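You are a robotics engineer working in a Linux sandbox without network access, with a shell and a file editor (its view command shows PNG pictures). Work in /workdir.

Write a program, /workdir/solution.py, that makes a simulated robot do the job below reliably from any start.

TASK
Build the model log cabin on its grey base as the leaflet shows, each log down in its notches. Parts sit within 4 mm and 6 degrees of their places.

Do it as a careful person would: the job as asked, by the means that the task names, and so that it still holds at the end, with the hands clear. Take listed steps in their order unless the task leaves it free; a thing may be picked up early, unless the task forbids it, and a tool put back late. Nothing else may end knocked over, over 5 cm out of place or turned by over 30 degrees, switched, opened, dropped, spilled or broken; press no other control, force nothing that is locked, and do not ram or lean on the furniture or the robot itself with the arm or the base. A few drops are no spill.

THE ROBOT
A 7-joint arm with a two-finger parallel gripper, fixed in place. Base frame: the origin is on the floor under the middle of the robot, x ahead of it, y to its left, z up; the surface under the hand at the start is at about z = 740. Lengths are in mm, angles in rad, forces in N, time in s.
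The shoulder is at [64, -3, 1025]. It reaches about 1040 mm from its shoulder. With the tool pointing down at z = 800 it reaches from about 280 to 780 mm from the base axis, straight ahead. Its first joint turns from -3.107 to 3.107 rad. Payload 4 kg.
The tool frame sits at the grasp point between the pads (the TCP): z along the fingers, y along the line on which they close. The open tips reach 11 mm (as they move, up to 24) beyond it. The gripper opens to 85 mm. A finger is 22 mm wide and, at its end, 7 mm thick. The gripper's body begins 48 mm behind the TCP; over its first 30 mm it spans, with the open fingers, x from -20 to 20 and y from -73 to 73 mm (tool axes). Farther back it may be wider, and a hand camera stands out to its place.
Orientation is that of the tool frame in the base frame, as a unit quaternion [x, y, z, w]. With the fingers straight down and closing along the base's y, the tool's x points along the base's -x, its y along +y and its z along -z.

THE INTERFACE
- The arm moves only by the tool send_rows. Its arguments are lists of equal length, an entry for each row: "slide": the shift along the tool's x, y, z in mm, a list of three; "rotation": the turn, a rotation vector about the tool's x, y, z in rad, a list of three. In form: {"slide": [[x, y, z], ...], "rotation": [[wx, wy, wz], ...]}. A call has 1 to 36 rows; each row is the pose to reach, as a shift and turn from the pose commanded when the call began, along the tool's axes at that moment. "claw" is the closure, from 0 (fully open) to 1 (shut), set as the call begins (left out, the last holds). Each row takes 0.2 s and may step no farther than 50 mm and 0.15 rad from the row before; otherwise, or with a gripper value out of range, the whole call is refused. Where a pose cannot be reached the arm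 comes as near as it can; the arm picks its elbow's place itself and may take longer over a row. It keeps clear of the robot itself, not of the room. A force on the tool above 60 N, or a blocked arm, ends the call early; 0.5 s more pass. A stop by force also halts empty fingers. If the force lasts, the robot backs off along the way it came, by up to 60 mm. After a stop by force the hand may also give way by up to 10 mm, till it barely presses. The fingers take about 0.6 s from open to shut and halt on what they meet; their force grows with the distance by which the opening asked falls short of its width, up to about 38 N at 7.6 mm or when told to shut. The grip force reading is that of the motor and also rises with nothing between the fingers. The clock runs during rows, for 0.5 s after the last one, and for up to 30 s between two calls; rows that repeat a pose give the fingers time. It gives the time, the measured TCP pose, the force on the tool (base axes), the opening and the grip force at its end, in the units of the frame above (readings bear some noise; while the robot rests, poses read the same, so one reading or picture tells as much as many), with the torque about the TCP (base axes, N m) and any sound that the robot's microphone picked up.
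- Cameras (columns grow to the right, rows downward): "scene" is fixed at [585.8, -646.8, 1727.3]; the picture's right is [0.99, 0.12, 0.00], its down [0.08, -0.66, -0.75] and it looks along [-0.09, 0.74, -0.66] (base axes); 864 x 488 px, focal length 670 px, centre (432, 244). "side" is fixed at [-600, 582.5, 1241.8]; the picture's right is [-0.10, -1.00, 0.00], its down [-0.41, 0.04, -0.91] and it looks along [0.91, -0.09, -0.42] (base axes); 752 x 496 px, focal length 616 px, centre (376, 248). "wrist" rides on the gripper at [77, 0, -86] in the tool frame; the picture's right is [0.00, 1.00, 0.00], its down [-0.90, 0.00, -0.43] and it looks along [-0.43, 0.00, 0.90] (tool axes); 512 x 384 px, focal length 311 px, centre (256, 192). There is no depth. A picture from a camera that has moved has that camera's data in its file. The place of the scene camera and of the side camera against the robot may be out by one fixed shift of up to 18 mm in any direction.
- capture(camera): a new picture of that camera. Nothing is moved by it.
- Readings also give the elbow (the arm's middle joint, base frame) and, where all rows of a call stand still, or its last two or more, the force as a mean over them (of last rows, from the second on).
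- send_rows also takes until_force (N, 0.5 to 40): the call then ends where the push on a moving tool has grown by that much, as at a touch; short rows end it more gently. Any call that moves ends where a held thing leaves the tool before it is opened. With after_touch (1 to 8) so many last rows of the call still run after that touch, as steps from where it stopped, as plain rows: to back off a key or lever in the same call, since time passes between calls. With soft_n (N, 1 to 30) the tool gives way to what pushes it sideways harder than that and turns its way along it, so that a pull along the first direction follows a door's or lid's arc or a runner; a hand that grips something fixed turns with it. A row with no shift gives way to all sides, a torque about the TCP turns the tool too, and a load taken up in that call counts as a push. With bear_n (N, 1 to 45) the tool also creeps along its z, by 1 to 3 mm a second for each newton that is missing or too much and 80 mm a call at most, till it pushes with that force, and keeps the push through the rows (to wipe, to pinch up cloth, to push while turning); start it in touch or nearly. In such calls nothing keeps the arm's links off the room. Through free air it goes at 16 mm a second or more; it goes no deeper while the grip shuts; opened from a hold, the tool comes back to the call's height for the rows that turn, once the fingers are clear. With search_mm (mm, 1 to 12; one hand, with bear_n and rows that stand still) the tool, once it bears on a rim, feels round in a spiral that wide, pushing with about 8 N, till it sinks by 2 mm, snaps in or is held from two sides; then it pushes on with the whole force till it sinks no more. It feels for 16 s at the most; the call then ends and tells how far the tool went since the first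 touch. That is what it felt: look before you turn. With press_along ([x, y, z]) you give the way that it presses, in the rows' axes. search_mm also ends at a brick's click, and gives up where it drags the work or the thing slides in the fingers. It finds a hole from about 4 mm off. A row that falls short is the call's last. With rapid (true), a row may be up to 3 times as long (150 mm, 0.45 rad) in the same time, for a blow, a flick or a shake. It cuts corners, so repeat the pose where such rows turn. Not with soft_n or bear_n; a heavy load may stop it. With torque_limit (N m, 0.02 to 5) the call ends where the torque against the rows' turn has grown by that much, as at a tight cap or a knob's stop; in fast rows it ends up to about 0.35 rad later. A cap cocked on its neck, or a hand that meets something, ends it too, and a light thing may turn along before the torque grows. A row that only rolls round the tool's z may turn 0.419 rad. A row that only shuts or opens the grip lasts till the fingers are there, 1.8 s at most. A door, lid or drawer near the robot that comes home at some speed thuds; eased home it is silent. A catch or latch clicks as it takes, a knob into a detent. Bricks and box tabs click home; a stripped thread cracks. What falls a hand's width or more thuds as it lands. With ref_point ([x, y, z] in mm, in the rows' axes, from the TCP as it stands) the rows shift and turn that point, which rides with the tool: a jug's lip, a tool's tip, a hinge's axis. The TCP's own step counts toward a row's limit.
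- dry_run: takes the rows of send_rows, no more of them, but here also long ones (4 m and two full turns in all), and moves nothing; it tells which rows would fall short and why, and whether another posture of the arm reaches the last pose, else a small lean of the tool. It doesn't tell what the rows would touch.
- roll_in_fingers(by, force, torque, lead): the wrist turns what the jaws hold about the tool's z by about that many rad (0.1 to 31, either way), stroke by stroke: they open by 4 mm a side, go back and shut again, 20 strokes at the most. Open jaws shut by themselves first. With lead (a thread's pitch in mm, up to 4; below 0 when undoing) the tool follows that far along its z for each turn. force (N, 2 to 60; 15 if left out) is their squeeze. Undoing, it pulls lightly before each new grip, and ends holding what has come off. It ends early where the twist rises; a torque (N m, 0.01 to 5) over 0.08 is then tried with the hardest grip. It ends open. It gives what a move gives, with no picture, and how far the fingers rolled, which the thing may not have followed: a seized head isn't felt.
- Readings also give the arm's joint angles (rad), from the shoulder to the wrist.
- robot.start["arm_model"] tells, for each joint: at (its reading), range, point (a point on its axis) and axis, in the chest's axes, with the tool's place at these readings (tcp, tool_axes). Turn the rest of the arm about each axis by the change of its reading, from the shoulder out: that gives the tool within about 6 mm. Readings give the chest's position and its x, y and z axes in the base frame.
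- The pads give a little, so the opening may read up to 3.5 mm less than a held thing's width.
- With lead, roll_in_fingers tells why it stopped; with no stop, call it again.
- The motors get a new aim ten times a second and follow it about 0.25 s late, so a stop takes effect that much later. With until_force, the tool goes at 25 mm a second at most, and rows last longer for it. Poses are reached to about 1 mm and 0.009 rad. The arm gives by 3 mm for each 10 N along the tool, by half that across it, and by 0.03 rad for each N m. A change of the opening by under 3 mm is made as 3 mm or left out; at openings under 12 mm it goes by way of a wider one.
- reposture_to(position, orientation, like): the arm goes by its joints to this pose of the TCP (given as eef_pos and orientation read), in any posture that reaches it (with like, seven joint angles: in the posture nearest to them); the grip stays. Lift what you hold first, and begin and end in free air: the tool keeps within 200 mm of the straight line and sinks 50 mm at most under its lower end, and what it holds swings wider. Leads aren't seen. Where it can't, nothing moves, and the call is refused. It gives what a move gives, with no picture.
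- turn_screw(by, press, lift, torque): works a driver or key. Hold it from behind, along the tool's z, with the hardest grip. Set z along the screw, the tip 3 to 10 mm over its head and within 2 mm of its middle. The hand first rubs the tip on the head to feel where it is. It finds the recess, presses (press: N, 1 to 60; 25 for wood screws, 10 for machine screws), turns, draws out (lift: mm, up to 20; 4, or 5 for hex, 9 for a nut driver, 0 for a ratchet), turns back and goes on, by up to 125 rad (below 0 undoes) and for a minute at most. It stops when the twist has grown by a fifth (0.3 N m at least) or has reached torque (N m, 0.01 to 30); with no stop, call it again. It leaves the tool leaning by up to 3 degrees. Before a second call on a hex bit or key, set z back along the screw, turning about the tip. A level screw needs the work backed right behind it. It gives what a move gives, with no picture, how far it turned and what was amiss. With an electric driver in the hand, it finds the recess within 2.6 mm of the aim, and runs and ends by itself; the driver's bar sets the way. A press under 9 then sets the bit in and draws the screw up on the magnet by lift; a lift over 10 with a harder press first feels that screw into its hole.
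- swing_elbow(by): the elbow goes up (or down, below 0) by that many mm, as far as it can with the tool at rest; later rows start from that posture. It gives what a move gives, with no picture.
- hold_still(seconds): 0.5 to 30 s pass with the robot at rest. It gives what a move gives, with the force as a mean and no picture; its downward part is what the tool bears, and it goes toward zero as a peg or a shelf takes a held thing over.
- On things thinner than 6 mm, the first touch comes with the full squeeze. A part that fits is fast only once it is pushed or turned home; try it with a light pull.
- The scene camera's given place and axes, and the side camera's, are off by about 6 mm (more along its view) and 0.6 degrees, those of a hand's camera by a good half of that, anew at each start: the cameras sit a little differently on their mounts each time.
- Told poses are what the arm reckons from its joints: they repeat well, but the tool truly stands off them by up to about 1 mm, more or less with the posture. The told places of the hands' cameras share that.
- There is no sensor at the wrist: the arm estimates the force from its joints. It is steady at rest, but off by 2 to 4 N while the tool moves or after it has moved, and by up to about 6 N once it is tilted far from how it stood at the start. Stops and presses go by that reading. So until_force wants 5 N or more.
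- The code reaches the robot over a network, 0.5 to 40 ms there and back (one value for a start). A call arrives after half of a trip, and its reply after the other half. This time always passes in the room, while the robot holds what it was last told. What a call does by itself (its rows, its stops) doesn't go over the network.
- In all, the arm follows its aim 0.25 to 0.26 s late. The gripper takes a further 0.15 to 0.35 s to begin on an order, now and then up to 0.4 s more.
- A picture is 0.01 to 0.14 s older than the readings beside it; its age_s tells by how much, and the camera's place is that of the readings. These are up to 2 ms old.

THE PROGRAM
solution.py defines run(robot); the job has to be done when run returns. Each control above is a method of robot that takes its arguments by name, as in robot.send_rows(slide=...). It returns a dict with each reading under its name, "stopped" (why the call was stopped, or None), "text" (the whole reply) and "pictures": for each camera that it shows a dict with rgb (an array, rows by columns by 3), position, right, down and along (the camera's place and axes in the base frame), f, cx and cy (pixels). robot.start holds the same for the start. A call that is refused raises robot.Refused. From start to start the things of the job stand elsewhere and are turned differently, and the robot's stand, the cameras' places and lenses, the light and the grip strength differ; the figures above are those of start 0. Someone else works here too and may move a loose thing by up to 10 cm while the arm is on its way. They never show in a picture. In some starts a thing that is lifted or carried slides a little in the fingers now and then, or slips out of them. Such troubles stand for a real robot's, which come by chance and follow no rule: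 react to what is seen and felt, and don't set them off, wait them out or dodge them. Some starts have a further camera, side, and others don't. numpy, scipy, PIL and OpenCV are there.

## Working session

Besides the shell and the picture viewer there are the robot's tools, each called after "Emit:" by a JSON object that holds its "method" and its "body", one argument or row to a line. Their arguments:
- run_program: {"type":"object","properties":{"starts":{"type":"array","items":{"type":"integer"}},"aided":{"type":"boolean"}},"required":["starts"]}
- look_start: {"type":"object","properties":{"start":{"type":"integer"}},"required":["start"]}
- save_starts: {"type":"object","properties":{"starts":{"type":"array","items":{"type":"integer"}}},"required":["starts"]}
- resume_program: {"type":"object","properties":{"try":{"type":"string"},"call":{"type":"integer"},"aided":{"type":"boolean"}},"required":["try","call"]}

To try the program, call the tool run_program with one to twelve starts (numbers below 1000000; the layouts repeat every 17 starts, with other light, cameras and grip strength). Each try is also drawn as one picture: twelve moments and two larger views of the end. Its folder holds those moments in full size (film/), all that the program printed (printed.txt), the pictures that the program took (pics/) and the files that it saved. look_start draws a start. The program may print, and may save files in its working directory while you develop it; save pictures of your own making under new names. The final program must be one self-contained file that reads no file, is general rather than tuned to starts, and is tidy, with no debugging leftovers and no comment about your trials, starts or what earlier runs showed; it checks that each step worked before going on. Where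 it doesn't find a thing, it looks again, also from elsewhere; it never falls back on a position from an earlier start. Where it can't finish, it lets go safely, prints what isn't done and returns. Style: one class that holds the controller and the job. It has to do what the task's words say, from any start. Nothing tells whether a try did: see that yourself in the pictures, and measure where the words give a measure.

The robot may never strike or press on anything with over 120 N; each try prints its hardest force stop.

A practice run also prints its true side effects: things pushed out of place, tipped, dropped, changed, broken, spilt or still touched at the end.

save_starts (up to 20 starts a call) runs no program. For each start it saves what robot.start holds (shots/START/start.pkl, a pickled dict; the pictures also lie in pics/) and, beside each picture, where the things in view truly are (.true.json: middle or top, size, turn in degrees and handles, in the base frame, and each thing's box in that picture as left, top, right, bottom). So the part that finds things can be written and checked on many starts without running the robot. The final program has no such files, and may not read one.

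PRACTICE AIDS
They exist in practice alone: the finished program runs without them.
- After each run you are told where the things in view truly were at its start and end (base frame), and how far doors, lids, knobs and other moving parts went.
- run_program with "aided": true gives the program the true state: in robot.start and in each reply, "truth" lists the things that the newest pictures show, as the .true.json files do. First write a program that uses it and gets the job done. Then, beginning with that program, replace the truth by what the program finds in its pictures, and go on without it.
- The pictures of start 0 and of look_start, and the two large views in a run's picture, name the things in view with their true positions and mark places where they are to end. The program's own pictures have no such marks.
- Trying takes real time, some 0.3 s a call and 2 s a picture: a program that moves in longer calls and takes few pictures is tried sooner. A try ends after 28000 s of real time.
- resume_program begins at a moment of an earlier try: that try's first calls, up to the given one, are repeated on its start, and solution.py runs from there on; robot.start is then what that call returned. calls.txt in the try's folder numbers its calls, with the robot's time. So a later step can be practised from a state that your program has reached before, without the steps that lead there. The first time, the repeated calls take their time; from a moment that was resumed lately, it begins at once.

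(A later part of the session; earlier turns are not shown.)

Emit:
{"method": "resume_program", "body": {
  "try": "019_start30",
  "call": 376,
  "aided": true
}}

```text
start 30: the program ran to its end; ended at 1185 s after 372 calls; force stops 0; side effects: none; picture: runs/020_start30/film.png
truly, at the start (base frame, mm): cabin base middle [477.0, 425.0, 752.0], turned -50.0 degrees; cabin door middle [381.0, 233.0, 767.0], turned -56.0 degrees; cross log middle [253.0, 423.0, 751.0], turned 45.0 degrees; cross log middle [204.0, 451.0, 751.0], turned 53.0 degrees; long log middle [494.0, 117.0, 751.0], turned -46.0 degrees; short log middle [637.0, 9.0, 751.0], turned 97.0 degrees; short log middle [894.0, 92.0, 751.0], turned 139.0 degrees; cross log middle [196.0, 514.0, 751.0], turned 44.0 degrees; cross log middle [141.0, 534.0, 751.0], turned 44.0 degrees; long log middle [536.0, 132.0, 751.0], turned -45.0 degrees; short log middle [663.0, -110.0, 751.0], turned -55.0 degrees; short log middle [790.0, -63.0, 751.0], turned -2.0 degrees; cross log middle [77.0, 624.0, 751.0], turned -165.0 degrees; cross log middle [-5.0, 692.0, 751.0], turned 41.0 degrees; long log middle [580.0, 196.0, 751.0], turned -40.0 degrees; long log middle [679.0, 215.0, 751.0], turned 119.0 degrees
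truly, at the end (base frame, mm): cabin base middle [477.0, 425.0, 752.0], turned -50.0 degrees; cabin door middle [445.0, 399.0, 781.0], turned -50.0 degrees; cross log middle [437.0, 483.0, 765.0], turned 40.0 degrees; cross log middle [527.0, 376.0, 765.0], turned 40.0 degrees; long log middle [520.0, 460.0, 820.0], turned 130.0 degrees; short log middle [406.0, 444.0, 776.0], turned 130.0 degrees; short log middle [484.0, 353.0, 798.0], turned -49.0 degrees; cross log middle [437.0, 482.0, 787.0], turned 40.0 degrees; cross log middle [527.0, 376.0, 787.0], turned 40.0 degrees; long log middle [446.0, 398.0, 820.0], turned 130.0 degrees; short log middle [483.0, 354.0, 776.0], turned -50.0 degrees; short log middle [407.0, 444.0, 798.0], turned 130.0 degrees; cross log middle [438.0, 483.0, 809.0], turned -140.0 degrees; cross log middle [527.0, 375.0, 809.0], turned 40.0 degrees; long log middle [519.0, 460.0, 776.0], turned 130.0 degrees; long log middle [519.0, 460.0, 798.0], turned -50.0 degrees
Not finished: no roof is to be found. Not in place: roof (step 10), chimney (step 11).
```

```bash
cd /workdir && cat src/e_look.py
```

```text
    # ------------------------------------------------------------ looking

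    def take_in(self, picture):
        view = make_view(picture, self.reading['opening'], self.mount, self.lens)
        self.bias = view.hand.T[:3, 3] - self.reading['eef_pos']
        if self.tint is not None:
            view.colours = colours(view, self.tint)
        return view

    def look(self):
        return self.take_in(self.robot.capture(camera='wrist')['pictures']['wrist'])

    def viewpoint(self, target, distance, turn=0.0, tilt=0.0, aside=0.0):
        """The tool pose from which the camera sees the target in its middle; with no tilts, from straight above."""
        return (flat(*target, self.bearing(target) + turn) @ turned(aside, tilt) @ pose((0, 0, distance))
                @ DOWN @ turned(z=PI / 2) @ inv(MOUNT))

    def look_from(self, ways):
        """A list with the view from the first of the tool poses that the arm can take with room to spare."""
        for T in ways:
            if np.isfinite(self.strain(T)) and self.clearance(T, 30, 85) > 25:
                return [] if self.travel(T, 85) else [self.look()]
        return []

    def look_round(self, target, distance=280):
        """Views of a spot from four sides."""
        views = []
        for tilt, aside in ((0.35, 0), (0, 0.38), (-0.35, 0), (0, -0.38)):
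            views += self.look_from(self.viewpoint(target, distance + more, 0, tilt + lean, aside)
                                    for lean in TILTS for more in (0, 70))
        return views

    def work_bearings(self):
        """Between which bearings the scene camera shows brown things at the table's height."""
        picture = self.robot.capture(camera='scene')['pictures']['scene']
        tones = np.log(np.asarray(picture['rgb'], np.float32) + 10)
        brown = (tones[..., 0] - tones[..., 1] > 0.3) & (tones[..., 1] - tones[..., 2] > 0.3)
        row, column = np.nonzero(cv2.erode(brown.astype(np.uint8), np.ones((2, 2))))
        rays = picture['along'] + (np.outer(column - picture['cx'], picture['right'])
                                   + np.outer(row - picture['cy'], picture['down'])) / picture['f']
        spots = picture['position'] + rays * (TABLE + 15 - picture['position'][2]) / rays[:, 2:] - self.shoulder
        spots = spots[(norm(spots[:, :2]) > 280) & (norm(spots[:, :2]) < 950)]
        if len(spots) < 200:
            return self.polar(self.aim)[1] + np.array([-1.3, 1.3])
        return np.percentile(np.arctan2(spots[:, 1], spots[:, 0]), (1, 99))

    def survey(self, margin=0.0, radii=(490, 730)):
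        """Views from above, on arcs over the table."""
        low, high = self.bearings + (-margin, margin)
        bearings = np.linspace(low, high, int((high - low) / 0.3) + 2)
        if self.polar(self.aim)[1] > bearings.mean():
            bearings = bearings[::-1]
        self.straighten()
        views = []
        for radius in radii:
            for bearing in bearings:
                ways = [self.viewpoint(self.on_table(radius, bearing), 430, 0, tilt) for tilt in TILTS]
                self.send(self.path([min(ways, key=lambda T: np.isinf(self.strain(T)))]))
                views.append(self.look())
            bearings = bearings[::-1]
        return views

    def find_table(self, views):
        """Takes the table's tint and outline from the views."""
        self.tint = table_tint(views)
        for view in views:
            view.colours = colours(view, self.tint)
        plan = make_plan(views, [], self.level)
        bare = cv2.blur((plan_view(plan, ODD, 0) < -0.2) * 1.0, (15, 15)) > 0.8
        _, labels, stats, _ = cv2.connectedComponentsWithStats(bare.astype(np.uint8))
        if len(stats) < 2:
            raise Unfinished('no table is to be seen')
        cells = np.argwhere(labels == 1 + stats[1:, cv2.CC_STAT_AREA].argmax())[:, ::-1]
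        self.outline = cv2.convexHull((plan.corner + cells * plan.step).astype(np.float32))[:, 0]

    def inside(self, point):
        """How far a point lies within the table's edge."""
        return cv2.pointPolygonTest(self.outline, (float(point[0]), float(point[1])), True)

    def missing(self, kind):
        return KINDS[kind].count - sum(x.kind == kind for x in self.things)

    def judge(self, views, part):
        """How well edges and colours bear out that a part is where it is thought to be."""
        others = self.others(part)
        return agreement(views, part, others)[0] * max(contrast(views, part, others), 0)

    def plausible(self, part):
        """Whether a find is clear of all known things, and is neither a bit of the leaflet nor one that came to nothing."""
        sheet = [x for x in self.things if x.kind == 'leaflet' and KINDS[part.kind].colour == COOL]
        again = any(x.kind == part.kind and apart(x.T, part.T)[0] < 15 for x in self.phantoms)
        return (gap(part.shape, part.T, self.others()) > -3 and gap(part.shape, part.T, sheet, 30) >= 30
                and not (again and part.doubtful))

    def detect(self, views, kinds, fallen=False):
        """Adds the missing parts that the views show, standing on the table or in any way that they may have fallen."""
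        for kind in filter(self.missing, kinds):
            sort, others, found = KINDS[kind], self.others(), []
            plan, loose = make_plan(views, others, self.level), fallen and bool(sort.rests)
            spread = play(kind, 4) * (1 if loose else (0.75, 0.75, 0.12, 0, 0, 1))
            turns = [way.turn for way in sort.rests if way.cost != 4] if loose else [turned()]
            for turn in turns[:1] if len(sort.twins) > 1 else turns:
                for T in candidates(kind, turn, plan, self.outline, 2 * self.missing(kind) + 8, loose):
                    near = sorted(views, key=lambda view: norm(view.eye[:2, 3] - T[:2, 3]))[:6]
                    for twin, yaw in itertools.product(sort.twins if loose else sort.twins[:1], both_ways(0, sort.vague)):
                        part = thing(kind, flat(*T[:3, 3], yaw) @ flat(*-T[:3, 3]) @ T @ twin)
                        fit(near, [part], others, spread, rounds=1 + loose)
                        if kind != 'gable' or evidence(near, [part], others) > evidence(near, [thing('cross log', part.T)], others):
                            found.append((self.judge(near, part), part))
            self.note('tried', kind, *[round(pair[0], 2) for pair in sorted(found, key=lambda pair: -pair[0])[:8]])
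            for score, part in sorted(found, key=lambda pair: -pair[0]):
                part.doubtful = score < 1.5 * sort.least
                if self.missing(kind) and score > sort.least and self.plausible(part):
                    part.twins = sort.twins if loose else sort.twins[sort.twins[:, 2, 2] > 0.9]
                    part.votes = np.zeros(len(part.twins))
                    self.things.append(part)
                    self.tell_apart(views, part)
                    self.note('found', part, score, part.T[:3, 3], part.T[2, :3])

    def seat_camera(self, views):
        """Looks at the base from several sides and works out how the camera really sits on the hand."""
        close = []
        for turn, distance in ((-1.9, 250), (-1.0, 300), (0, 230), (1.0, 260), (1.9, 290)):
            close += self.look_from(self.viewpoint(self.base.T[:3, 3], distance, turn * share, tilt)
                                    for share in (1, 0.8, 0.6) for tilt in (0.45, 0.3, 0.15, 0.6, 0))
        useful = close + sorted(views, key=lambda view: norm(view.eye[:2, 3] - self.base.T[:2, 3]))[:5]
        for _ in range(2):
            self.lens = calibrate(useful, self.base, self.lens)
            for view in views + close:
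                set_lens(view, self.lens)
        self.level = self.base.T[2, 3]
        return close

    def take_stock(self):
        """Finds the table, the base and all parts, and calibrates the wrist camera."""
        self.bearings = self.work_bearings()
        views = []
        for margin, radii in ((0, (490, 730)), (0.5, (430, 600, 770))):
            views += self.survey(margin, radii)
            self.find_table(views)
            self.detect(views, ('base', 'leaflet', 'roof'))
            if not self.missing('base'):
                break
        else:
            raise Unfinished('the base is not to be found')
        self.base = next(x for x in self.things if x.kind == 'base')
        views += self.seat_camera(views)
        self.find_table(views)
        self.things, self.base.place = [self.base], np.eye(4)
        self.detect(views, KINDS)

    # ------------------------------------------------------------ keeping track

    def cabin(self):
        return [x for x in self.things if x.place is not None]

    def loose(self, kind=None):
        return [x for x in self.others() if x.place is None and x.kind != 'leaflet' and kind in (None, x.kind)]

    def built(self, step):
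        return [slot for slot in self.slots if slot.step == step and slot.part]

    def next_slot(self):
        return next((slot for slot in self.slots if not slot.part), None)

    def by_cabin(self, part):
        return gap(part.shape, resting(part.kind, part.T, self.level), self.cabin(), 40) < 40

    def forget(self, part):
        """Gives up a part's pose; it will be looked for round there."""
        self.things = [x for x in self.things if x is not part]
        self.lost.append(part)
        if part.doubtful:
            self.phantoms.append(part)

    def tell_apart(self, views, part):
        """Keeps, of the poses that look nearly the same, the one that all views so far bear out best."""
        if len(part.twins) > 1:
            others, rivals = self.others(part), [thing(part.kind, part.T @ twin) for twin in part.twins]
            for rival in rivals:
                fit(views, [rival], others, play(part.kind, 1), rounds=0)
            part.votes += [evidence(views, [rival], others) for rival in rivals]
            best = part.votes.argmax()
            if apart(part.T, rivals[best].T)[1] > 0.4:
                part.T, part.twins = rivals[best].T, inv(part.twins[best]) @ part.twins

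    def in_view(self, views, part, share=0.5):
        return agreement(views, part, self.others(part))[1] > share * len(part.shape.points)

    def confirm(self, views, part, strictness=0.9):
        """Refits a loose part; tells whether it is still there, or None if the views don't show enough of it."""
        others, before = self.others(part), part.T
        if not self.in_view(views, part, 0.3):
            return None
        fit(views, [part], others, np.array([2, 2, 0.5, 0.004, 0.004, 2.5 / part.shape.radius]), flat(*part.T[:3, 3]))
        self.tell_apart(views, part)
        score = agreement(views, part, others)[0] * (0.35 + 0.65 * colour_shares(views, part, others)[0])
        if score < strictness * KINDS[part.kind].least:
            part.T = before
            return False
        return True

    def review(self, views, target=None):
        """Checks the loose parts against new views, the target most strictly, and forgets those that are gone."""
        for part in self.loose():
            there = self.confirm(views, part, 0.9 if part is target or len(views) > 1 else 0.55)
            if there and part is target and part.doubtful:
                there = bool(agreement(views, part, self.others(part))[0] > max(KINDS[part.kind].sure, 0.3))
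                part.doubtful = not there
            if there is False:
                self.forget(part)

    def search(self, views):
        """Looks in the views for what is missing, in the next place on the cabin and anywhere else."""
        self.review(views)
        slot = self.next_slot()
        if slot and self.missing(slot.kind):
            part = thing(slot.kind, self.goal(slot))
            if self.in_view(views, part):
                self.adopt(views, part, slot, 0 if contrast(views, part, self.others()) > 0.1 else 0.42)
        self.detect(views, KINDS, fallen=True)

    def find_missing(self):
        """Looks for parts that aren't where they were: first round their last places, then everywhere."""
        for _ in range(5):
            self.lost = [x for x in self.lost if self.missing(x.kind)]
            if self.lost:
                part = self.lost.pop()
                height = max([x.T[2, 3] for x in self.cabin()]) if self.by_cabin(part) else self.level
                self.search(self.look_round(np.r_[part.T[:2, 3], (height + self.level) / 2 + 10]))
        for margin, radii in ((0.15, (430, 600, 770)), (0.5, (400, 520, 680))):
            slot = self.next_slot()
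            if slot and (sum(map(self.missing, KINDS)) > self.unseen or not self.loose(slot.kind)):
                self.search(self.survey(margin, radii))
        self.lost, self.unseen = [], sum(map(self.missing, KINDS))

    def see_held(self, view, roll=0.0):
        """Measures how the part sits in the fingers and takes it out of the view. Returns how well it fits there."""
        part, tool = self.held.part, view.hand.T
        part.T = tool @ self.held.taken
        refit([view], [part], self.others() + [view.hand], (0.8, 0.5, 0.3, 0.015, 0.004, 0.005),
              (1 + 5 * abs(tool[2, 0]), 0.6, 6, 0.04 + roll, 0.07, 0.01),
              tool @ pose((0, 0, finger_tip(self.reading['opening']) - 8)))
        self.held.seat = inv(tool) @ part.T
        score = agreement([view], part, self.others() + [view.hand])[0]
        self.note(' held', score, twist(inv(self.held.taken) @ self.held.seat))
        if roll or apart(self.held.taken, self.held.seat)[0] > 4:
            self.held.taken = self.held.seat
        view.open = view.open * (cv2.dilate(silhouette(view, [part]), np.ones((7, 7))) == 0)
        return score

    def move_cabin(self, T):
        """Takes the cabin to stand level at a pose, and returns that."""
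        upright = flat(*T[:2, 3], self.level, yaw_of(T))
        for part in self.cabin():
            part.T = upright @ part.place
        return upright

    def see_cabin(self, views, step=0):
        """Measures where the cabin stands, and where the parts of one step sit on it. False if it is seen to be gone."""
        cabin, others, upright = self.cabin(), self.others(), self.move_cabin(self.base.T)
        shown = sum(len(edges.pixel) for edges in all_edges(views, cabin, others))
        if shown > 150:
            refit(views, cabin, others, (0.7, 0.7, 0.5, 0.002, 0.002, 0.004), (2, 2, 0.6, 0.002, 0.002, 0.015), upright)
        self.note(' cabin', twist(inv(upright) @ self.base.T), evidence(views, cabin, others, 0) / (shown + 1e-9), shown)
        if shown > 150 and evidence(views, cabin, others, 0.27) < 0:
            self.move_cabin(upright)
            return False
        for part in (slot.part for slot in self.built(step)):
            fit(views, [part], others, play(part.kind, 0.4) * (1, 1, 0, 0, 0, 1), rounds=0)
            part.place = inv(self.base.T) @ part.T
        return True

    def find_cabin(self, views):
        """Finds the cabin again after it has been pushed away."""
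        cabin, start, found = self.cabin(), self.base.T, []
        for x, y in itertools.product(both_ways(0, 35, 70), repeat=2):
            upright = self.move_cabin(flat(x, y, 0) @ start)
            fit(views, cabin, self.others(), np.array([12, 12, 0, 0, 0, 0.12]), upright, rounds=2)
            found.append((evidence(views, cabin, self.others()), self.base.T))
        self.move_cabin(max(found, key=lambda pair: pair[0])[1])

    def goal(self, slot):
        """Where a part belongs: at its place, drawn a little toward the parts below where these sit off theirs."""
        below = self.built(slot.step - 1)
        if slot.kind == 'chimney':
            return self.base.T @ below[0].part.place @ inv(below[0].meant) @ slot.place
        wire, rows, offsets = apply(slot.place, shape_of(slot.kind).wire), [np.diag([0.1, 0.1, 10])], [np.zeros(3)]
        for lower in below:
            touch = wire[depth(lower.part.shape, apply(inv(lower.place), wire)) > -2.5]
            if len(touch):
                x, y = touch.mean(0)[:2] - slot.place[:2, 3]
                rows.append([(1, 0, -y), (0, 1, x)])
                offsets.append((apply(lower.part.place @ inv(lower.meant), touch) - touch).mean(0)[:2])
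        pull = 0.4 * np.linalg.lstsq(np.vstack(rows), np.concatenate(offsets), rcond=None)[0]
        x, y, yaw = np.clip(pull, (-1, -1, -0.012), (1, 1, 0.012))
        return self.base.T @ flat(x, y, 0) @ slot.place @ turned(z=yaw)

    def sits(self, views, part, slot, least=0):
        """Measures a part on the cabin, and tells whether it is down in a place."""
        others, goal = self.others(part), self.goal(slot)
        start = min((goal @ A for A in KINDS[part.kind].alike), key=lambda T: apart(T, part.T)[1])
        seen = thing(part.kind, start)
        refit(views, [seen], others, play(part.kind, 1), play(part.kind, 3), start)
        error = apply(seen.T, part.shape.corners) - apply(start, part.shape.corners)
        score = agreement(views, seen, others)[0]
        self.note('sits', part, score, twist(inv(start) @ seen.T), np.abs(error[:, 2]).max())
        if score < max(least, KINDS[part.kind].sure) or max(np.abs(error[:, 2]).max(), norm(error.mean(0))) > 2.8:
            return False
        seen.T = start
        fit(views, [seen], others, play(part.kind, 1.5) * (1, 1, 0, 0, 0, 1), flat(*start[:3, 3]))
        part.T, part.place = seen.T, inv(self.base.T) @ seen.T
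        slot.meant = slot.place @ inv(goal) @ start
        return apart(start, seen.T)[1] < 0.07

    def adopt(self, views, part, slot, least=0):
        """Makes a part that sits in a place part of the cabin. Tells whether it does."""
        self.see_cabin(views)
        if self.sits(views, part, slot, least):
            slot.part, self.things = part, self.others(part) + [part]
        else:
            part.place = None
        return slot.part is part

    def inspect(self):
        """Looks at the cabin from all round; uppermost parts that are seen to have left their places are given up."""
        for _ in range(3):
            views = self.look_round(np.r_[self.base.T[:2, 3], max(x.T[2, 3] for x in self.cabin())], 250)
            if self.see_cabin(views):
                break
            self.find_cabin(views)
        self.shaken = False
        for slot in self.slots[::-1]:
            part = slot.part
            if part and gap(part.shape, flat(0, 0, 6) @ part.T, self.others(part)) > -2:
                if self.in_view(views, part) and not self.sits(views, part, slot):
                    slot.part, self.shaken = None, True
                    self.forget(part)
```

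```bash
cd /workdir && cat src/d_motion.py src/f_plan.py dev/res.py dev/dbg.py
```

```text
# ---------------------------------------------------------------- the job

class Unfinished(Exception):
    """The job can't go on."""


class CabinBuilder:
    """Moves the arm, keeps track of the parts and builds the cabin."""

    def __init__(self, robot):
        self.robot, self.reading = robot, robot.start
        joints = np.array(robot.start['arm_model']['point'])
        self.shoulder = np.array(robot.start['chest position']) + (*joints[0, :2], joints[1, 2])
        self.lens, self.bias = np.eye(4), np.zeros(3)
        self.tint, self.outline, self.bearings, self.level = None, None, None, TABLE
        self.things, self.lost, self.phantoms, self.unseen, self.slots = [], [], [], 0, leaflet_slots()
        self.base, self.held, self.shaken = None, None, False
        picture = robot.start['pictures']['wrist']
        self.mount = pose((0, 0, (inv(told_pose(picture)) @ self.tool() @ MOUNT)[2, 3]))
        self.take_in(picture)
        self.aim, self.adrift = self.tool(), False

    # ------------------------------------------------------------ moving

    def tool(self):
        return pose(self.reading['eef_pos'] + self.bias, Rotation.from_quat(self.reading['orientation']).as_rotvec())

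    def send(self, poses, opening=None, touching=False, **options):
        """Runs through the poses, keeping track of the commanded one. Returns why the arm stopped early, or None."""
        if opening is not None:
            options['claw'] = float(np.interp(opening, OPENINGS, CLAWS))
        for first in range(0, len(poses), 36):
            rows = poses[first:first + 36]
            steps = np.array([twist(inv(self.aim) @ T) for T in rows])
            self.reading = self.robot.send_rows(slide=steps[:, :3].tolist(), rotation=steps[:, 3:].tolist(), **options)
            if self.reading['stopped']:
                self.aim, self.adrift = self.tool(), True
                return self.reading['stopped']
            self.aim = rows[-1]
            if not touching:
                miss = twist(inv(self.aim) @ self.tool())
                self.adrift = self.adrift or norm(miss[:3]) > 3 or norm(miss[3:]) > 0.04
                self.aim, self.adrift = self.aim @ untwist(miss * (1 if self.adrift else 0.15)), False
        return None

    def feel(self, corners, step, force=8):
        """Goes slowly through the corners till the tool meets something."""
        return self.send(self.path(corners, step), touching=True, until_force=force)

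    def fingers(self, opening):
        self.send([self.aim] * 2, opening, touching=True)

    def rise(self, height):
        return self.send(self.path([flat(0, 0, height) @ self.aim], 20))

    def polar(self, T):
        """Radius, bearing and height of a tool pose, with its turn and its lean against that bearing."""
        x, y = T[:2, 3] - self.shoulder[:2]
        local = turned(z=-np.arctan2(y, x))[:3, :3] @ T[:3, :3]
        lean = np.cross((0, 0, -1), local[:, 2])
        lean *= np.arctan2(norm(lean), -local[2, 2]) / max(norm(lean), 1e-9)
        return np.r_[np.hypot(x, y), np.arctan2(y, x), T[2, 3], yaw_of(turned(*-lean)[:3, :3] @ local), lean[:2]]

    def cartesian(self, polar):
        radius, bearing, height, turn, *lean = polar
        return flat(*self.shoulder[:2], height, bearing) @ pose((radius, 0, 0), (*lean, 0)) @ turned(z=turn) @ DOWN

    def bearing(self, point):
        return np.arctan2(*(point[:2] - self.shoulder[:2])[::-1])

    def on_table(self, radius, bearing):
        return np.r_[self.shoulder[:2], self.level] + radius * heading(bearing)

    def posture(self, T):
        """For tool poses, with the elbow up: the wrist's distance, bend and roll, and the elbow's place ahead and up."""
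        wrist = T[..., :3, 3] - HAND * T[..., :3, 2] - self.shoulder
        span = norm(wrist)[..., None]
        out = wrist / span
        up = (0, 0, 1) - out * out[..., 2:]
        cosine = np.clip((span ** 2 + FOREARM ** 2 - UPPER_ARM ** 2) / (2 * span * FOREARM), -1, 1)
        forearm = out * cosine - up / norm(up)[..., None] * np.sqrt(1 - cosine ** 2)
        x, y, z = np.moveaxis((forearm[..., None] * T[..., :3, :3]).sum(-2), -1, 0)
        elbow = wrist - FOREARM * forearm
        return (span[..., 0], np.arccos(np.clip(z, -1, 1)), np.abs(np.arctan2(y, x)),
                (elbow * out)[..., :2].sum(-1) / norm(out[..., :2]), elbow[..., 2] + self.shoulder[2])

    def strain(self, T):
        """What tool poses cost the arm; infinite where it can't take them."""
        span, bend, roll, ahead, _ = self.posture(T)
        cost = 0.1 * roll + ramp(roll, 2.2, 2.7) + 0.5 * ramp(span, SPAN - 20, SPAN) + ramp(-bend, -0.5, -0.25)
        fine = (span < SPAN) & (span > 300) & (bend > 0.25) & (bend < 1.95) & (roll < 2.7) & (ahead > 60)
        return np.where(fine, cost, np.inf)

    def straighten(self):
        """Takes the open hand up high; an arm that is bent over backward or wound up goes into its plain posture."""
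        self.send(self.path([flat(0, 0, max(0, TABLE + 320 - self.aim[2, 3])) @ self.aim]), 85)
        _, bearing, _, turn, *_ = self.polar(self.aim)
        for radius, height in itertools.product((420, 480, 360), (330, 400)):
            if self.reading['joint angles'][1] < 0 or abs(turn - self.reading['joint angles'][6]) > PI:
                T = self.cartesian((radius, bearing, TABLE + height, 0, 0, 0))
                with suppress(self.robot.Refused):
                    self.reading = self.robot.reposture_to(
                        position=T[:3, 3].tolist(), orientation=Rotation.from_matrix(T[:3, :3]).as_quat().tolist(),
                        like=[bearing, 0.3, 0, 1.5, 0, 1.4, 0])
                    self.aim, self.adrift, turn = self.tool(), False, 0

    def raise_elbow(self):
        """Takes back the elbow's drift to the side."""
        sunk = self.posture(self.aim)[-1] - self.reading['elbow'][2]
        if sunk > 20:
            self.reading = self.robot.swing_elbow(by=float(sunk))

    def within_reach(self, T):
        """The tool pose, drawn toward the shoulder if it lies too far."""
        wrist = T[:3, 3] - HAND * T[:3, 2] - self.shoulder
        most = np.sqrt(max((SPAN + 2) ** 2 - wrist[2] ** 2, 0))
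        return flat(*(wrist[:2] * min(0, most / norm(wrist[:2]) - 1)), 0) @ T

    def path(self, corners, step=40.0, pause=True):
        """Rows from the present aim through the corners, on arcs round the robot."""
        rows = [self.aim]
        for corner in corners:
            start = self.polar(rows[-1])
            change = self.polar(corner) - start
            length = norm(change[:3] * (1, start[0] + max(change[0], 0), 1))
            angle = abs(change[1] + change[3]) + norm(change[4:]) + 0.6 * abs(change[1])
            shares = np.linspace(0, 1, int(max(length / step, angle / 0.13)) + 2)[1:]
            rows += [self.within_reach(self.cartesian(start + change * share)) for share in shares]
            rows += rows[-1:] * pause
        return rows[1:]

    def others(self, *parts):
        """All known things but these and the one in the hand."""
        parts += (self.held.part,) if self.held else ()
        return [x for x in self.things if all(x is not part for part in parts)]

    def bodies(self, T, opening=0):
        """The hand at a tool pose and what it holds, as solids with their poses."""
        hand = [(hand_shape(round(max(opening, self.reading['opening']))), T)]
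        return hand + [(self.held.part.shape, T @ self.held.seat)] if self.held else hand

    def height(self, T):
        """How far the hand and what it holds are above the table."""
        return min(lowest(*body) for body in self.bodies(T)) - self.level

    def clearance(self, T, most, opening=0):
        """The least distance of the hand and what it holds from all things; the leaflet gets a wider berth."""
        things = self.others()
        sheet = [x for x in things if x.kind == 'leaflet']
        for body in self.bodies(T, opening):
            most = min(gap(*body, things, most), gap(*body, sheet, most + 12) - 12)
        return most

    def lowered(self, rows):
        """The rows, each as low as the things below allow."""
        drops = np.zeros(len(rows))
        for i, T in enumerate(rows):
            while self.height(T) - drops[i] >= 45 and self.clearance(flat(0, 0, -drops[i] - 10) @ T, 18) >= 17:
                drops[i] += 10
        return [flat(0, 0, -drop) @ T for drop, T in zip(minimum_filter1d(drops, 3), rows)]

    def travel(self, end, opening=None):
        """Goes to a pose over and round all known things; a part is carried low. Returns why it stopped, or None."""
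        if not self.held and self.reading['joint angles'][1] < 0:
            self.straighten()
        most, best = -np.inf, None
        ways = itertools.product((35, 50, 65, 85, 110, 140, 180, 230), (0, 70, 140, 220))
        least = 0 if self.held and not self.unseen else 75
        if self.shaken:
            least = max(x.T[2, 3] for x in self.cabin()) - self.level + 75
        for height, inward in sorted(ways, key=lambda way: way[0] + way[1] / 5):
            corners = [flat(0, 0, max(0, max(height, least) - self.height(T))) @ T for T in (self.aim, end)]
            if inward:
                limit = max(max(self.polar(T)[0] for T in corners) - inward, 400)
                corners[1:1] = [self.cartesian(np.minimum(self.polar(T), (limit, *[np.inf] * 5))) for T in corners]
            rows = self.path(corners, 25, False)[len(self.path(corners[:1], 25, False)) - 1:]
            room = 18.0
            for T in rows[1:]:
                room = min(self.clearance(T, room, opening or 0), self.height(T))
                if room < min(most, 15):
                    break
            if room > most + 1:
                most, best = room, (corners, rows)
            if room >= 15:
                break
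        corners, rows = best
        if not self.held:
            self.raise_elbow()
            if opening and self.clearance(self.aim, 5, opening) < 5:
                self.send(self.path(corners[:1]))
            return self.send(self.path(corners + [end]), opening)
        rows = rows if least else self.lowered(rows)
        return self.send(self.path([rows[0], *rows, rows[-1], end, end], 30, False))

    # ------------------------------------------------------------ planning

    def room(self, tool, width, things):
        """How widely the fingers may open round a part at a tool pose, and what tight quarters cost there."""
        for spare in (10, 7, 5):
            hand = hand_shape(width + spare)
            free = lowest(hand, tool) - self.level + 2.5
            free = 8.0 if free > 3 else free
            for back in (0, 25, 50):
                free = gap(hand, tool @ pose((0, 0, -back)), things, free) if free > -1.5 else free
            if free > 1.5:
                break
        return width + spare, 0.15 * (10 - spare) + np.interp(free, (-1.5, 0.5, 1.5, 4), (8, 3, 0.8, 0), left=np.inf)

    def ways_down(self, kind, goal):
        """The poses in which a part may be let go at a goal, with their costs."""
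        sort = KINDS[kind]
        rolls = both_ways(*np.arange(0, sort.slack + 0.01, 0.04))
        return (np.array([flat(0, 0, 11 * abs(roll)) @ goal @ turned(roll) @ A for roll in rolls for A in sort.alike]),
                np.repeat(10 * np.abs(rolls), len(sort.alike)))

    def way_costs(self, kind, ways, held):
        """What each way down (columns) costs the arm with each grip (rows)."""
        tools = ways[0] @ held[:, None]
        above = flat(0, 0, KINDS[kind].lead + 4) @ tools
        wrists = tools[..., 2, 3] - HAND * tools[..., 2, 2] - self.level
        flatness = np.where((wrists > 105) & (tools[..., 2, 2] < 0.1), 3 * ramp(tools[..., 2, 2], -0.65, -0.3), np.inf)
        return ways[1] + np.maximum(self.strain(tools), self.strain(above)) + flatness

    def set_down(self, part, held, width, goal):
        """The best way to let a part go at a goal with a given grip, or None."""
        ways, best, limit = self.ways_down(part.kind, goal), None, np.inf
        costs = self.way_costs(part.kind, ways, held[None])[0]
        for i in np.argsort(costs):
            if not costs[i] < limit:
                break
            cost = costs[i] + self.room(ways[0][i] @ held, width, self.others(part))[1]
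            if cost < limit:
                best, limit = Record(cost=cost, against=inv(goal) @ ways[0][i]), cost
        return best

    def choose_grip(self, parts, goal, limit=np.inf):
        """The best grip that takes one of the parts and sets it down at a goal, or else on the table; or None."""
        best = None
        for part in parts:
            table, alike = grips(part.kind), KINDS[part.kind].alike
            tools = part.T @ alike[:, None] @ table.take
            first = table.cost + self.strain(tools) + too_flat(tools)
            if goal is None:
                total = first + table.aside
            else:
                total = first + self.way_costs(part.kind, self.ways_down(part.kind, goal), table.held).min(1)
            for turn, i in zip(*np.unravel_index(np.argsort(total, axis=None)[:1000], total.shape)):
                if not total[turn, i] < limit - 0.1:
                    break
                width = int(table.width[i])
                opening, cost = self.room(tools[turn, i], width, self.others(part))
                if total[turn, i] + cost < limit:
                    down = Record(cost=table.aside[i]) if goal is None else self.set_down(part, table.held[i], width, goal)
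                    if down and first[turn, i] + cost + down.cost < limit:
                        limit = first[turn, i] + cost + down.cost
                        best = Record(part=part, cost=limit, width=width, opening=opening,
                                      take=alike[turn] @ table.take[i], held=alike[turn] @ table.held[i])
            limit -= 0.4 * bool(best and best.part is part)
        return best

    def free_spot(self):
        """Where near the hand the held part may be left: as upright as may be, in the clear and in easy reach."""
        part, held, others = self.held.part, inv(self.held.seat), self.others()
        lying = lay_down(part.kind, held, self.held.width)[0]
        rim = np.linspace(self.outline, np.roll(self.outline, 1, 0), 60).reshape(-1, 2)
        taken = cKDTree(np.vstack([rim] + [apply(x.T, x.shape.wire)[:, :2] for x in others]))
        spots = [self.on_table(radius, bearing) for radius in range(420, 681, 26)
                 for bearing in np.arange(self.bearings[0] - 0.2, self.bearings[1] + 0.2, 0.05)]
        poses = np.array([flat(*spot, yaw) @ lying for spot in spots if self.inside(spot) > 40
                          for yaw in np.arange(0, 2 * PI, PI / 6)])
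        points = part.shape.wire[::1 + len(part.shape.wire) // 30]
        clear = taken.query(points @ poses[:, :2, :3].swapaxes(1, 2) + poses[:, None, :2, 3])[0].min(1)
        costs = (self.strain(poses @ held) + 5 * ramp(-clear, -50, -10) + norm(poses[:, :2, 3] - self.aim[:2, 3]) / 300
                 + np.abs(norm(poses[:, :2, 3] - self.shoulder[:2]) - 540) / 200)
        for T in poses[np.argsort(costs)[:min(500, np.isfinite(costs).sum())]]:
            opening, tight = self.room(T @ held, self.held.width, others)
            if gap(part.shape, T, others) > 10 and np.isfinite(tight) and self.clearance(T @ held, 8) > 7:
                return T, opening
        raise Unfinished(f'there is no free spot for the {part.kind}')

    def stroke(self, part, angle, length):
        """How the finger tips can slide a part along a heading: the tool's poses on the way and the opening, or None."""
        way, bearing, corners = heading(angle), self.bearing(part.T[:3, 3]), apply(part.T, part.shape.corners)
        opening = int(np.clip(np.ptp(corners @ heading(angle + PI / 2)) - 40, 0, 30))
        hand, shares, others = hand_shape(opening), np.linspace(0, 1, 9), self.others(part)
        heights = sorted({max(corners[:, 2].max() - bite, self.level + 3) for bite in (99, 13, 4)})
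        for height, lean, flip in itertools.product(heights, (0, 0.3, 0.45, 0.6, 0.7, 0.78, 0.85), (0, PI)):
            tools = [flat(*(part.T[:3, 3] + way * length * share), bearing) @ turned(y=min(length * share / 450 - lean, 0))
                     @ turned(z=angle - bearing + flip) @ DOWN for share in shares]
            tools = np.array([flat(0, 0, height - lowest(hand, T)) @ T for T in tools])
            while gap(hand, tools[0], [part]) < 2 or (tools[0, :3, 3] - part.T[:3, 3]) @ way > -15:
                tools = flat(*(-2 * way)) @ tools
            if (np.isfinite(self.strain(np.array([flat(0, 0, 20) @ tools[0], *tools]))).all()
                    and all(gap(hand, T, others) > 2 for T in tools)):
                return list(tools), opening
        return None

    def plan_shove(self, part):
        """The stroke that slides a part to where it is grasped best, or None."""
        others, start, best, limit = self.others(part), part.T, None, 14
        tight = min(gap(part.shape, start, others), 4) - 1
        angles = [self.bearing(start[:3, 3]) + PI + off for off in both_ways(0, 0.3, 0.6)]
        for length, angle in itertools.product((60, 90, 120, 170), angles + [yaw_of(start) + k * PI / 2 for k in range(4)]):
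            track = [flat(*(heading(angle) * s)) @ start for s in range(0, length + 1, 10)]
            if (min(map(self.inside, apply(track[-1], part.shape.corners))) > 5
                    and all(gap(part.shape, T, others) > tight for T in track)):
                part.T = track[-1]
                grip, part.T = self.choose_grip([part], None, limit - length / 70), start
                stroke = grip and self.stroke(part, angle, length)
                if stroke:
                    best, limit = stroke, grip.cost + length / 70
        return best


DROPS=globals().get('DROPS',[])
class Dropper(Dbg):
    carrying=False
    def travel(self,end,opening=None):
        self.carrying=bool(self.held)
        try: return super().travel(end,opening)
        finally: self.carrying=False
    def send(self,poses,opening=None,touching=False,**k):
        if self.carrying and self.held and DROPS and DROPS[0][0]==self.held.part.kind:
            kind,frac=DROPS.pop(0)
            if frac is not None:
                n=max(1,int(len(poses)*frac)); super().send(poses[:n]); self.note('DROP',kind,(self.aim@self.held.seat)[:3,3])
                super().send(poses[n:n+2] or poses[-1:],self.held.width+12); super().send([self.aim]*2,0,True); return 'dropped'
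        return super().send(poses,opening,touching,**k)
def run(robot):
    spy=Spy(robot); states=[]
    if RUN:
        start,log,states=pickle.load(open(f'/workdir/runs/{RUN}/trace.pkl','rb')); spy.start=start; spy.log=log[:N]; spy.n=N
    b=Dropper(spy); b.out('start')
    if RUN:
        Dbg.states=[s for s in states if s['n']<=N]; st=Dbg.states[-1]
        b.lens,b.tint,b.level,b.outline,b.bearings=[st[k] for k in('lens','tint','level','outline','bearings')]
        for k,T,h,p in st['things']:
            x=thing(k,T); x.place=p; b.things.append(x)
            if h: b.held=Record(part=x,seat=st['seat'],taken=st['seat'],width=st['width'])
        b.base=next(x for x in b.things if x.kind=='base')
        for sl,(i,m) in zip(b.slots,st['slots']): sl.part=None if i is None else b.things[i]; sl.meant=m
        b.reading=next(o for nm,k,o in spy.log[::-1] if nm!='capture'); b.look(); b.aim=b.tool(); b.take_stock=lambda:None
    try: b.build()
    finally:
        b.state('end'); b.out('end',twist(b.lens)*[1,1,1,1e3,1e3,1e3],b.level,b.reading['t'],[s.kind for s in b.slots if not s.part][:1])
        pickle.dump((spy.start,spy.log,Dbg.states),open('trace.pkl','wb'))


import pickle, time, sys, traceback
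np.set_printoptions(suppress=True, precision=2, linewidth=200)
class Spy:
    def __init__(s, r): s.r=r; s.start=r.start; s.Refused=r.Refused; s.n=0; s.log=[]
    def __getattr__(s, name):
        def call(**k):
            o=getattr(s.r,name)(**k); s.n+=1; s.log.append((name,k,o)); return o
        return call
class Dbg(CabinBuilder):
    f=None
    def out(self,*a):
        if Dbg.f is None: Dbg.f=open('log.txt','w'); Dbg.t0=time.time(); Dbg.states=[]
        print(f'{self.robot.n} {time.time()-Dbg.t0:.0f}s',*[round(float(x),2) if isinstance(x,(float,np.floating)) else x for x in a],file=Dbg.f,flush=True)
    def state(self,tag):
        import copy
        Dbg.states.append(dict(n=self.robot.n,tag=tag,lens=self.lens,mount=self.mount,tint=self.tint,level=self.level,outline=self.outline,opening=self.reading['opening'],bearings=self.bearings,
            things=[(x.kind,x.T,bool(self.held) and x is self.held.part,x.place) for x in self.things],seat=self.held.seat if self.held else None,width=self.held.width if self.held else None,
            slots=[(next((i for i,x in enumerate(self.things) if x is s.part),None),getattr(s,'meant',None)) for s in self.slots]))
    def note(self,tag,*a):
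        a=[x.kind if hasattr(x,'kind') else (x*[1,1,1,57.3,57.3,57.3] if isinstance(x,np.ndarray) and x.shape==(6,) else x) for x in a]
        self.out(tag,*a); self.state(tag)
    def send(self, poses, opening=None, touching=False, **k):
        r=super().send(poses, opening, touching, **k); e=twist(inv(poses[-1])@self.tool())*[1,1,1,57.3,57.3,57.3]
        if r or norm(e[:3])>2.5 or opening==0: self.out('   send',r and r[:45],'err',e,'F',self.reading['ft_force'],'open',self.reading['opening'])
        snd=[l for l in self.reading['text'].splitlines() if 'sound' in l or 'heard' in l]
        if snd: self.out('   ',*snd)
        return r
    def confirm(self,views,part,*a):
        T=part.T; r=super().confirm(views,part,*a)
        if r is False or r and (apart(T,part.T)[0]>1.5 or apart(T,part.T)[1]>.05): self.note(' confirm',part,r,part.T[:3,3],twist(inv(T)@part.T),self.judge(views,part))
        return r
    def search(self,views):
        self.note('SEARCH',len(views),[k for k in KINDS if self.missing(k)]); super().search(views); self.note('searched',[k for k in KINDS if self.missing(k)])
    def forget(self,part):
        self.note('FORGET',part,part.T[:3,3]); super().forget(part)
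    def raise_elbow(self):
        n=self.robot.n; e=self.reading['elbow'][2]; T=self.tool(); super().raise_elbow()
        if self.robot.n>n: self.out('  elbow',e,self.reading['elbow'][2],self.posture(self.aim)[-1],apart(T,self.tool())[0],self.reading['stopped'])
    def put_aside(self):
        self.note('ASIDE'); return super().put_aside()
    def inspect(self):
        self.note('INSPECT'); return super().inspect()
    def shove(self,part):
        self.note('SHOVE'); return super().shove(part)
def run(robot):
    spy=Spy(robot); b=Dbg(spy); b.out('start')
    try: b.build()
    finally:
        b.state('end'); b.out('end',twist(b.lens)*[1,1,1,1e3,1e3,1e3],b.level,b.reading['t'],[s.kind for s in b.slots if not s.part][:1])
        pickle.dump((robot.start,spy.log,Dbg.states),open('trace.pkl','wb'))
```

```bash
cd /workdir && cut -c1-170 runs/020_start30/log.txt | head -120
```

```text
376 0s start
377 2s grip roof True 0.38 0.0 24
378 3s   elbow 1301.1 1321.9 1327.88 0.5 None
384 7s    send None err [-0.05  0.1   0.93  0.02 -0.17  0.34] F [0.1, -1.5, -0.6] open 14.0
386 8s  held 0.6 [-0.05  0.18  0.01 -0.05  0.02  0.19]
387 12s DROP roof [378.36 608.84 898.2 ]
389 15s    send None err [ 0.43 -0.06  0.33  0.08 -0.19  0.13] F [-1.0, 0.3, -1.7] open 0.0
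389 15s FORGET roof [402.4  580.18 897.6 ]
398 22s SEARCH 4 ['roof']
398 24s  cabin [ 0.92  0.05  0.15 -0.04  0.02 -0.  ] 0.16 3380
398 24s sits roof 0.09 [-0.01 -0.01 -0.08 -0.07  0.02  0.02] 0.21
398 29s tried roof 0.13 0.05 0.05 0.04 0.04 0.03 0.03 0.03
398 29s searched ['roof']
453 59s SEARCH 27 ['roof']
453 65s  cabin [ 0.11  0.09  0.67 -0.05  0.01 -0.06] 0.29 11494
453 66s sits roof 0.11 [ 0.08  0.21 -0.18  0.05 -0.04 -0.03] 0.32
453 82s tried roof 0.51 0.5 0.16 0.04 0.04 0.04 0.04 0.04
453 82s found roof 0.51 [461.71 537.06 803.9 ] [-0.61 -0.    0.79]
453 82s searched []
453 82s INSPECT
461 95s  cabin [ 0.14  0.12 -0.03 -0.02  0.01 -0.03] 0.36 4102
461 95s grip roof True 1.3 0.0 24
467 99s    send None err [-0.55  0.38 -0.2  -0.07  0.19  0.16] F [-0.4, -0.8, -0.7] open 14.0
469 101s  held 0.66 [-0.46  0.28 -0.22  0.07  0.08  0.2 ]
470 103s DROP roof [478.05 458.93 879.67]
472 104s    send None err [-0.35 -0.25 -0.11  0.03  0.15  0.1 ] F [-1.8, 1.1, -1.0] open 0.0
472 104s FORGET roof [479.68 443.53 874.09]
474 105s   elbow 1281.0 1296.9 1302.68 0.24 None
482 111s SEARCH 4 ['roof']
482 113s  cabin [ 0.03 -0.01 -0.01 -0.01  0.02 -0.03] 0.09 5349
482 114s sits roof 0.14 [-1.6   5.4  -1.9  -1.38 -1.98 -3.92] 7.55
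482 118s tried roof 0.1 0.07 0.04 0.04 0.03 0.03 0.03 0.03
482 118s searched ['roof']
537 143s SEARCH 27 ['roof']
537 148s  cabin [-0.15 -0.12  0.41 -0.07 -0.   -0.01] 0.17 11499
537 150s sits roof 0.16 [-1.14  7.67 -7.23 -1.74  1.04 -2.52] 11.67
537 165s tried roof 0.15 0.06 0.04 0.04 0.04 0.04 0.04 0.04
537 165s searched ['roof']
604 197s SEARCH 33 ['roof']
604 203s  cabin [-0.21 -0.11  0.4  -0.08  0.03  0.04] 0.17 12448
604 204s sits roof 0.17 [ 0.9   5.78 -3.87 -1.43  0.14 -2.59] 6.2
604 222s tried roof 0.21 0.1 0.05 0.04 0.04 0.04 0.04 0.03
604 222s found roof 0.21 [474.87 452.62 845.57] [-0.05  0.19  0.98]
604 222s searched []
604 222s INSPECT
605 227s   elbow 1357.1 1361.0 1392.13 0.37 None
610 231s   elbow 1369.9 1398.0 1403.94 0.54 None
614 235s  cabin [ 0.07 -0.19  0.01 -0.    0.02 -0.01] 0.38 343
614 235s grip roof True 0.45 0.0 24
616 238s FORGET roof [474.66 451.72 845.56]
625 242s SEARCH 4 ['roof']
625 244s  cabin [-0.06 -0.02 -0.01 -0.01 -0.   -0.03] 0.09 5304
625 244s sits roof 0.14 [-1.61  2.95  2.66 -1.34  1.41 -1.78] 7.22
625 248s tried roof 0.19 0.06 0.04 0.04 0.03 0.03 0.03 0.02
625 248s searched ['roof']
680 271s SEARCH 27 ['roof']
680 277s  cabin [-0.24 -0.15  0.44 -0.08  0.01 -0.01] 0.17 11445
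680 278s sits roof 0.16 [-0.58  7.74 -6.71 -2.22  0.47 -2.7 ] 10.8
680 294s tried roof 0.13 0.06 0.05 0.04 0.04 0.04 0.04 0.04
680 294s searched ['roof']
747 323s SEARCH 33 ['roof']
747 330s  cabin [-0.25 -0.08  0.39 -0.1   0.04  0.03] 0.17 12412
747 332s sits roof 0.17 [ 0.04  6.6  -5.02 -1.53 -1.81 -3.5 ] 10.59
747 352s tried roof 0.13 0.08 0.05 0.05 0.04 0.04 0.04 0.03
747 352s searched ['roof']
748 357s end [-1.93 -1.29  1.5  -3.   -0.8   0.26] 739.13 1184.8 ['roof']
```

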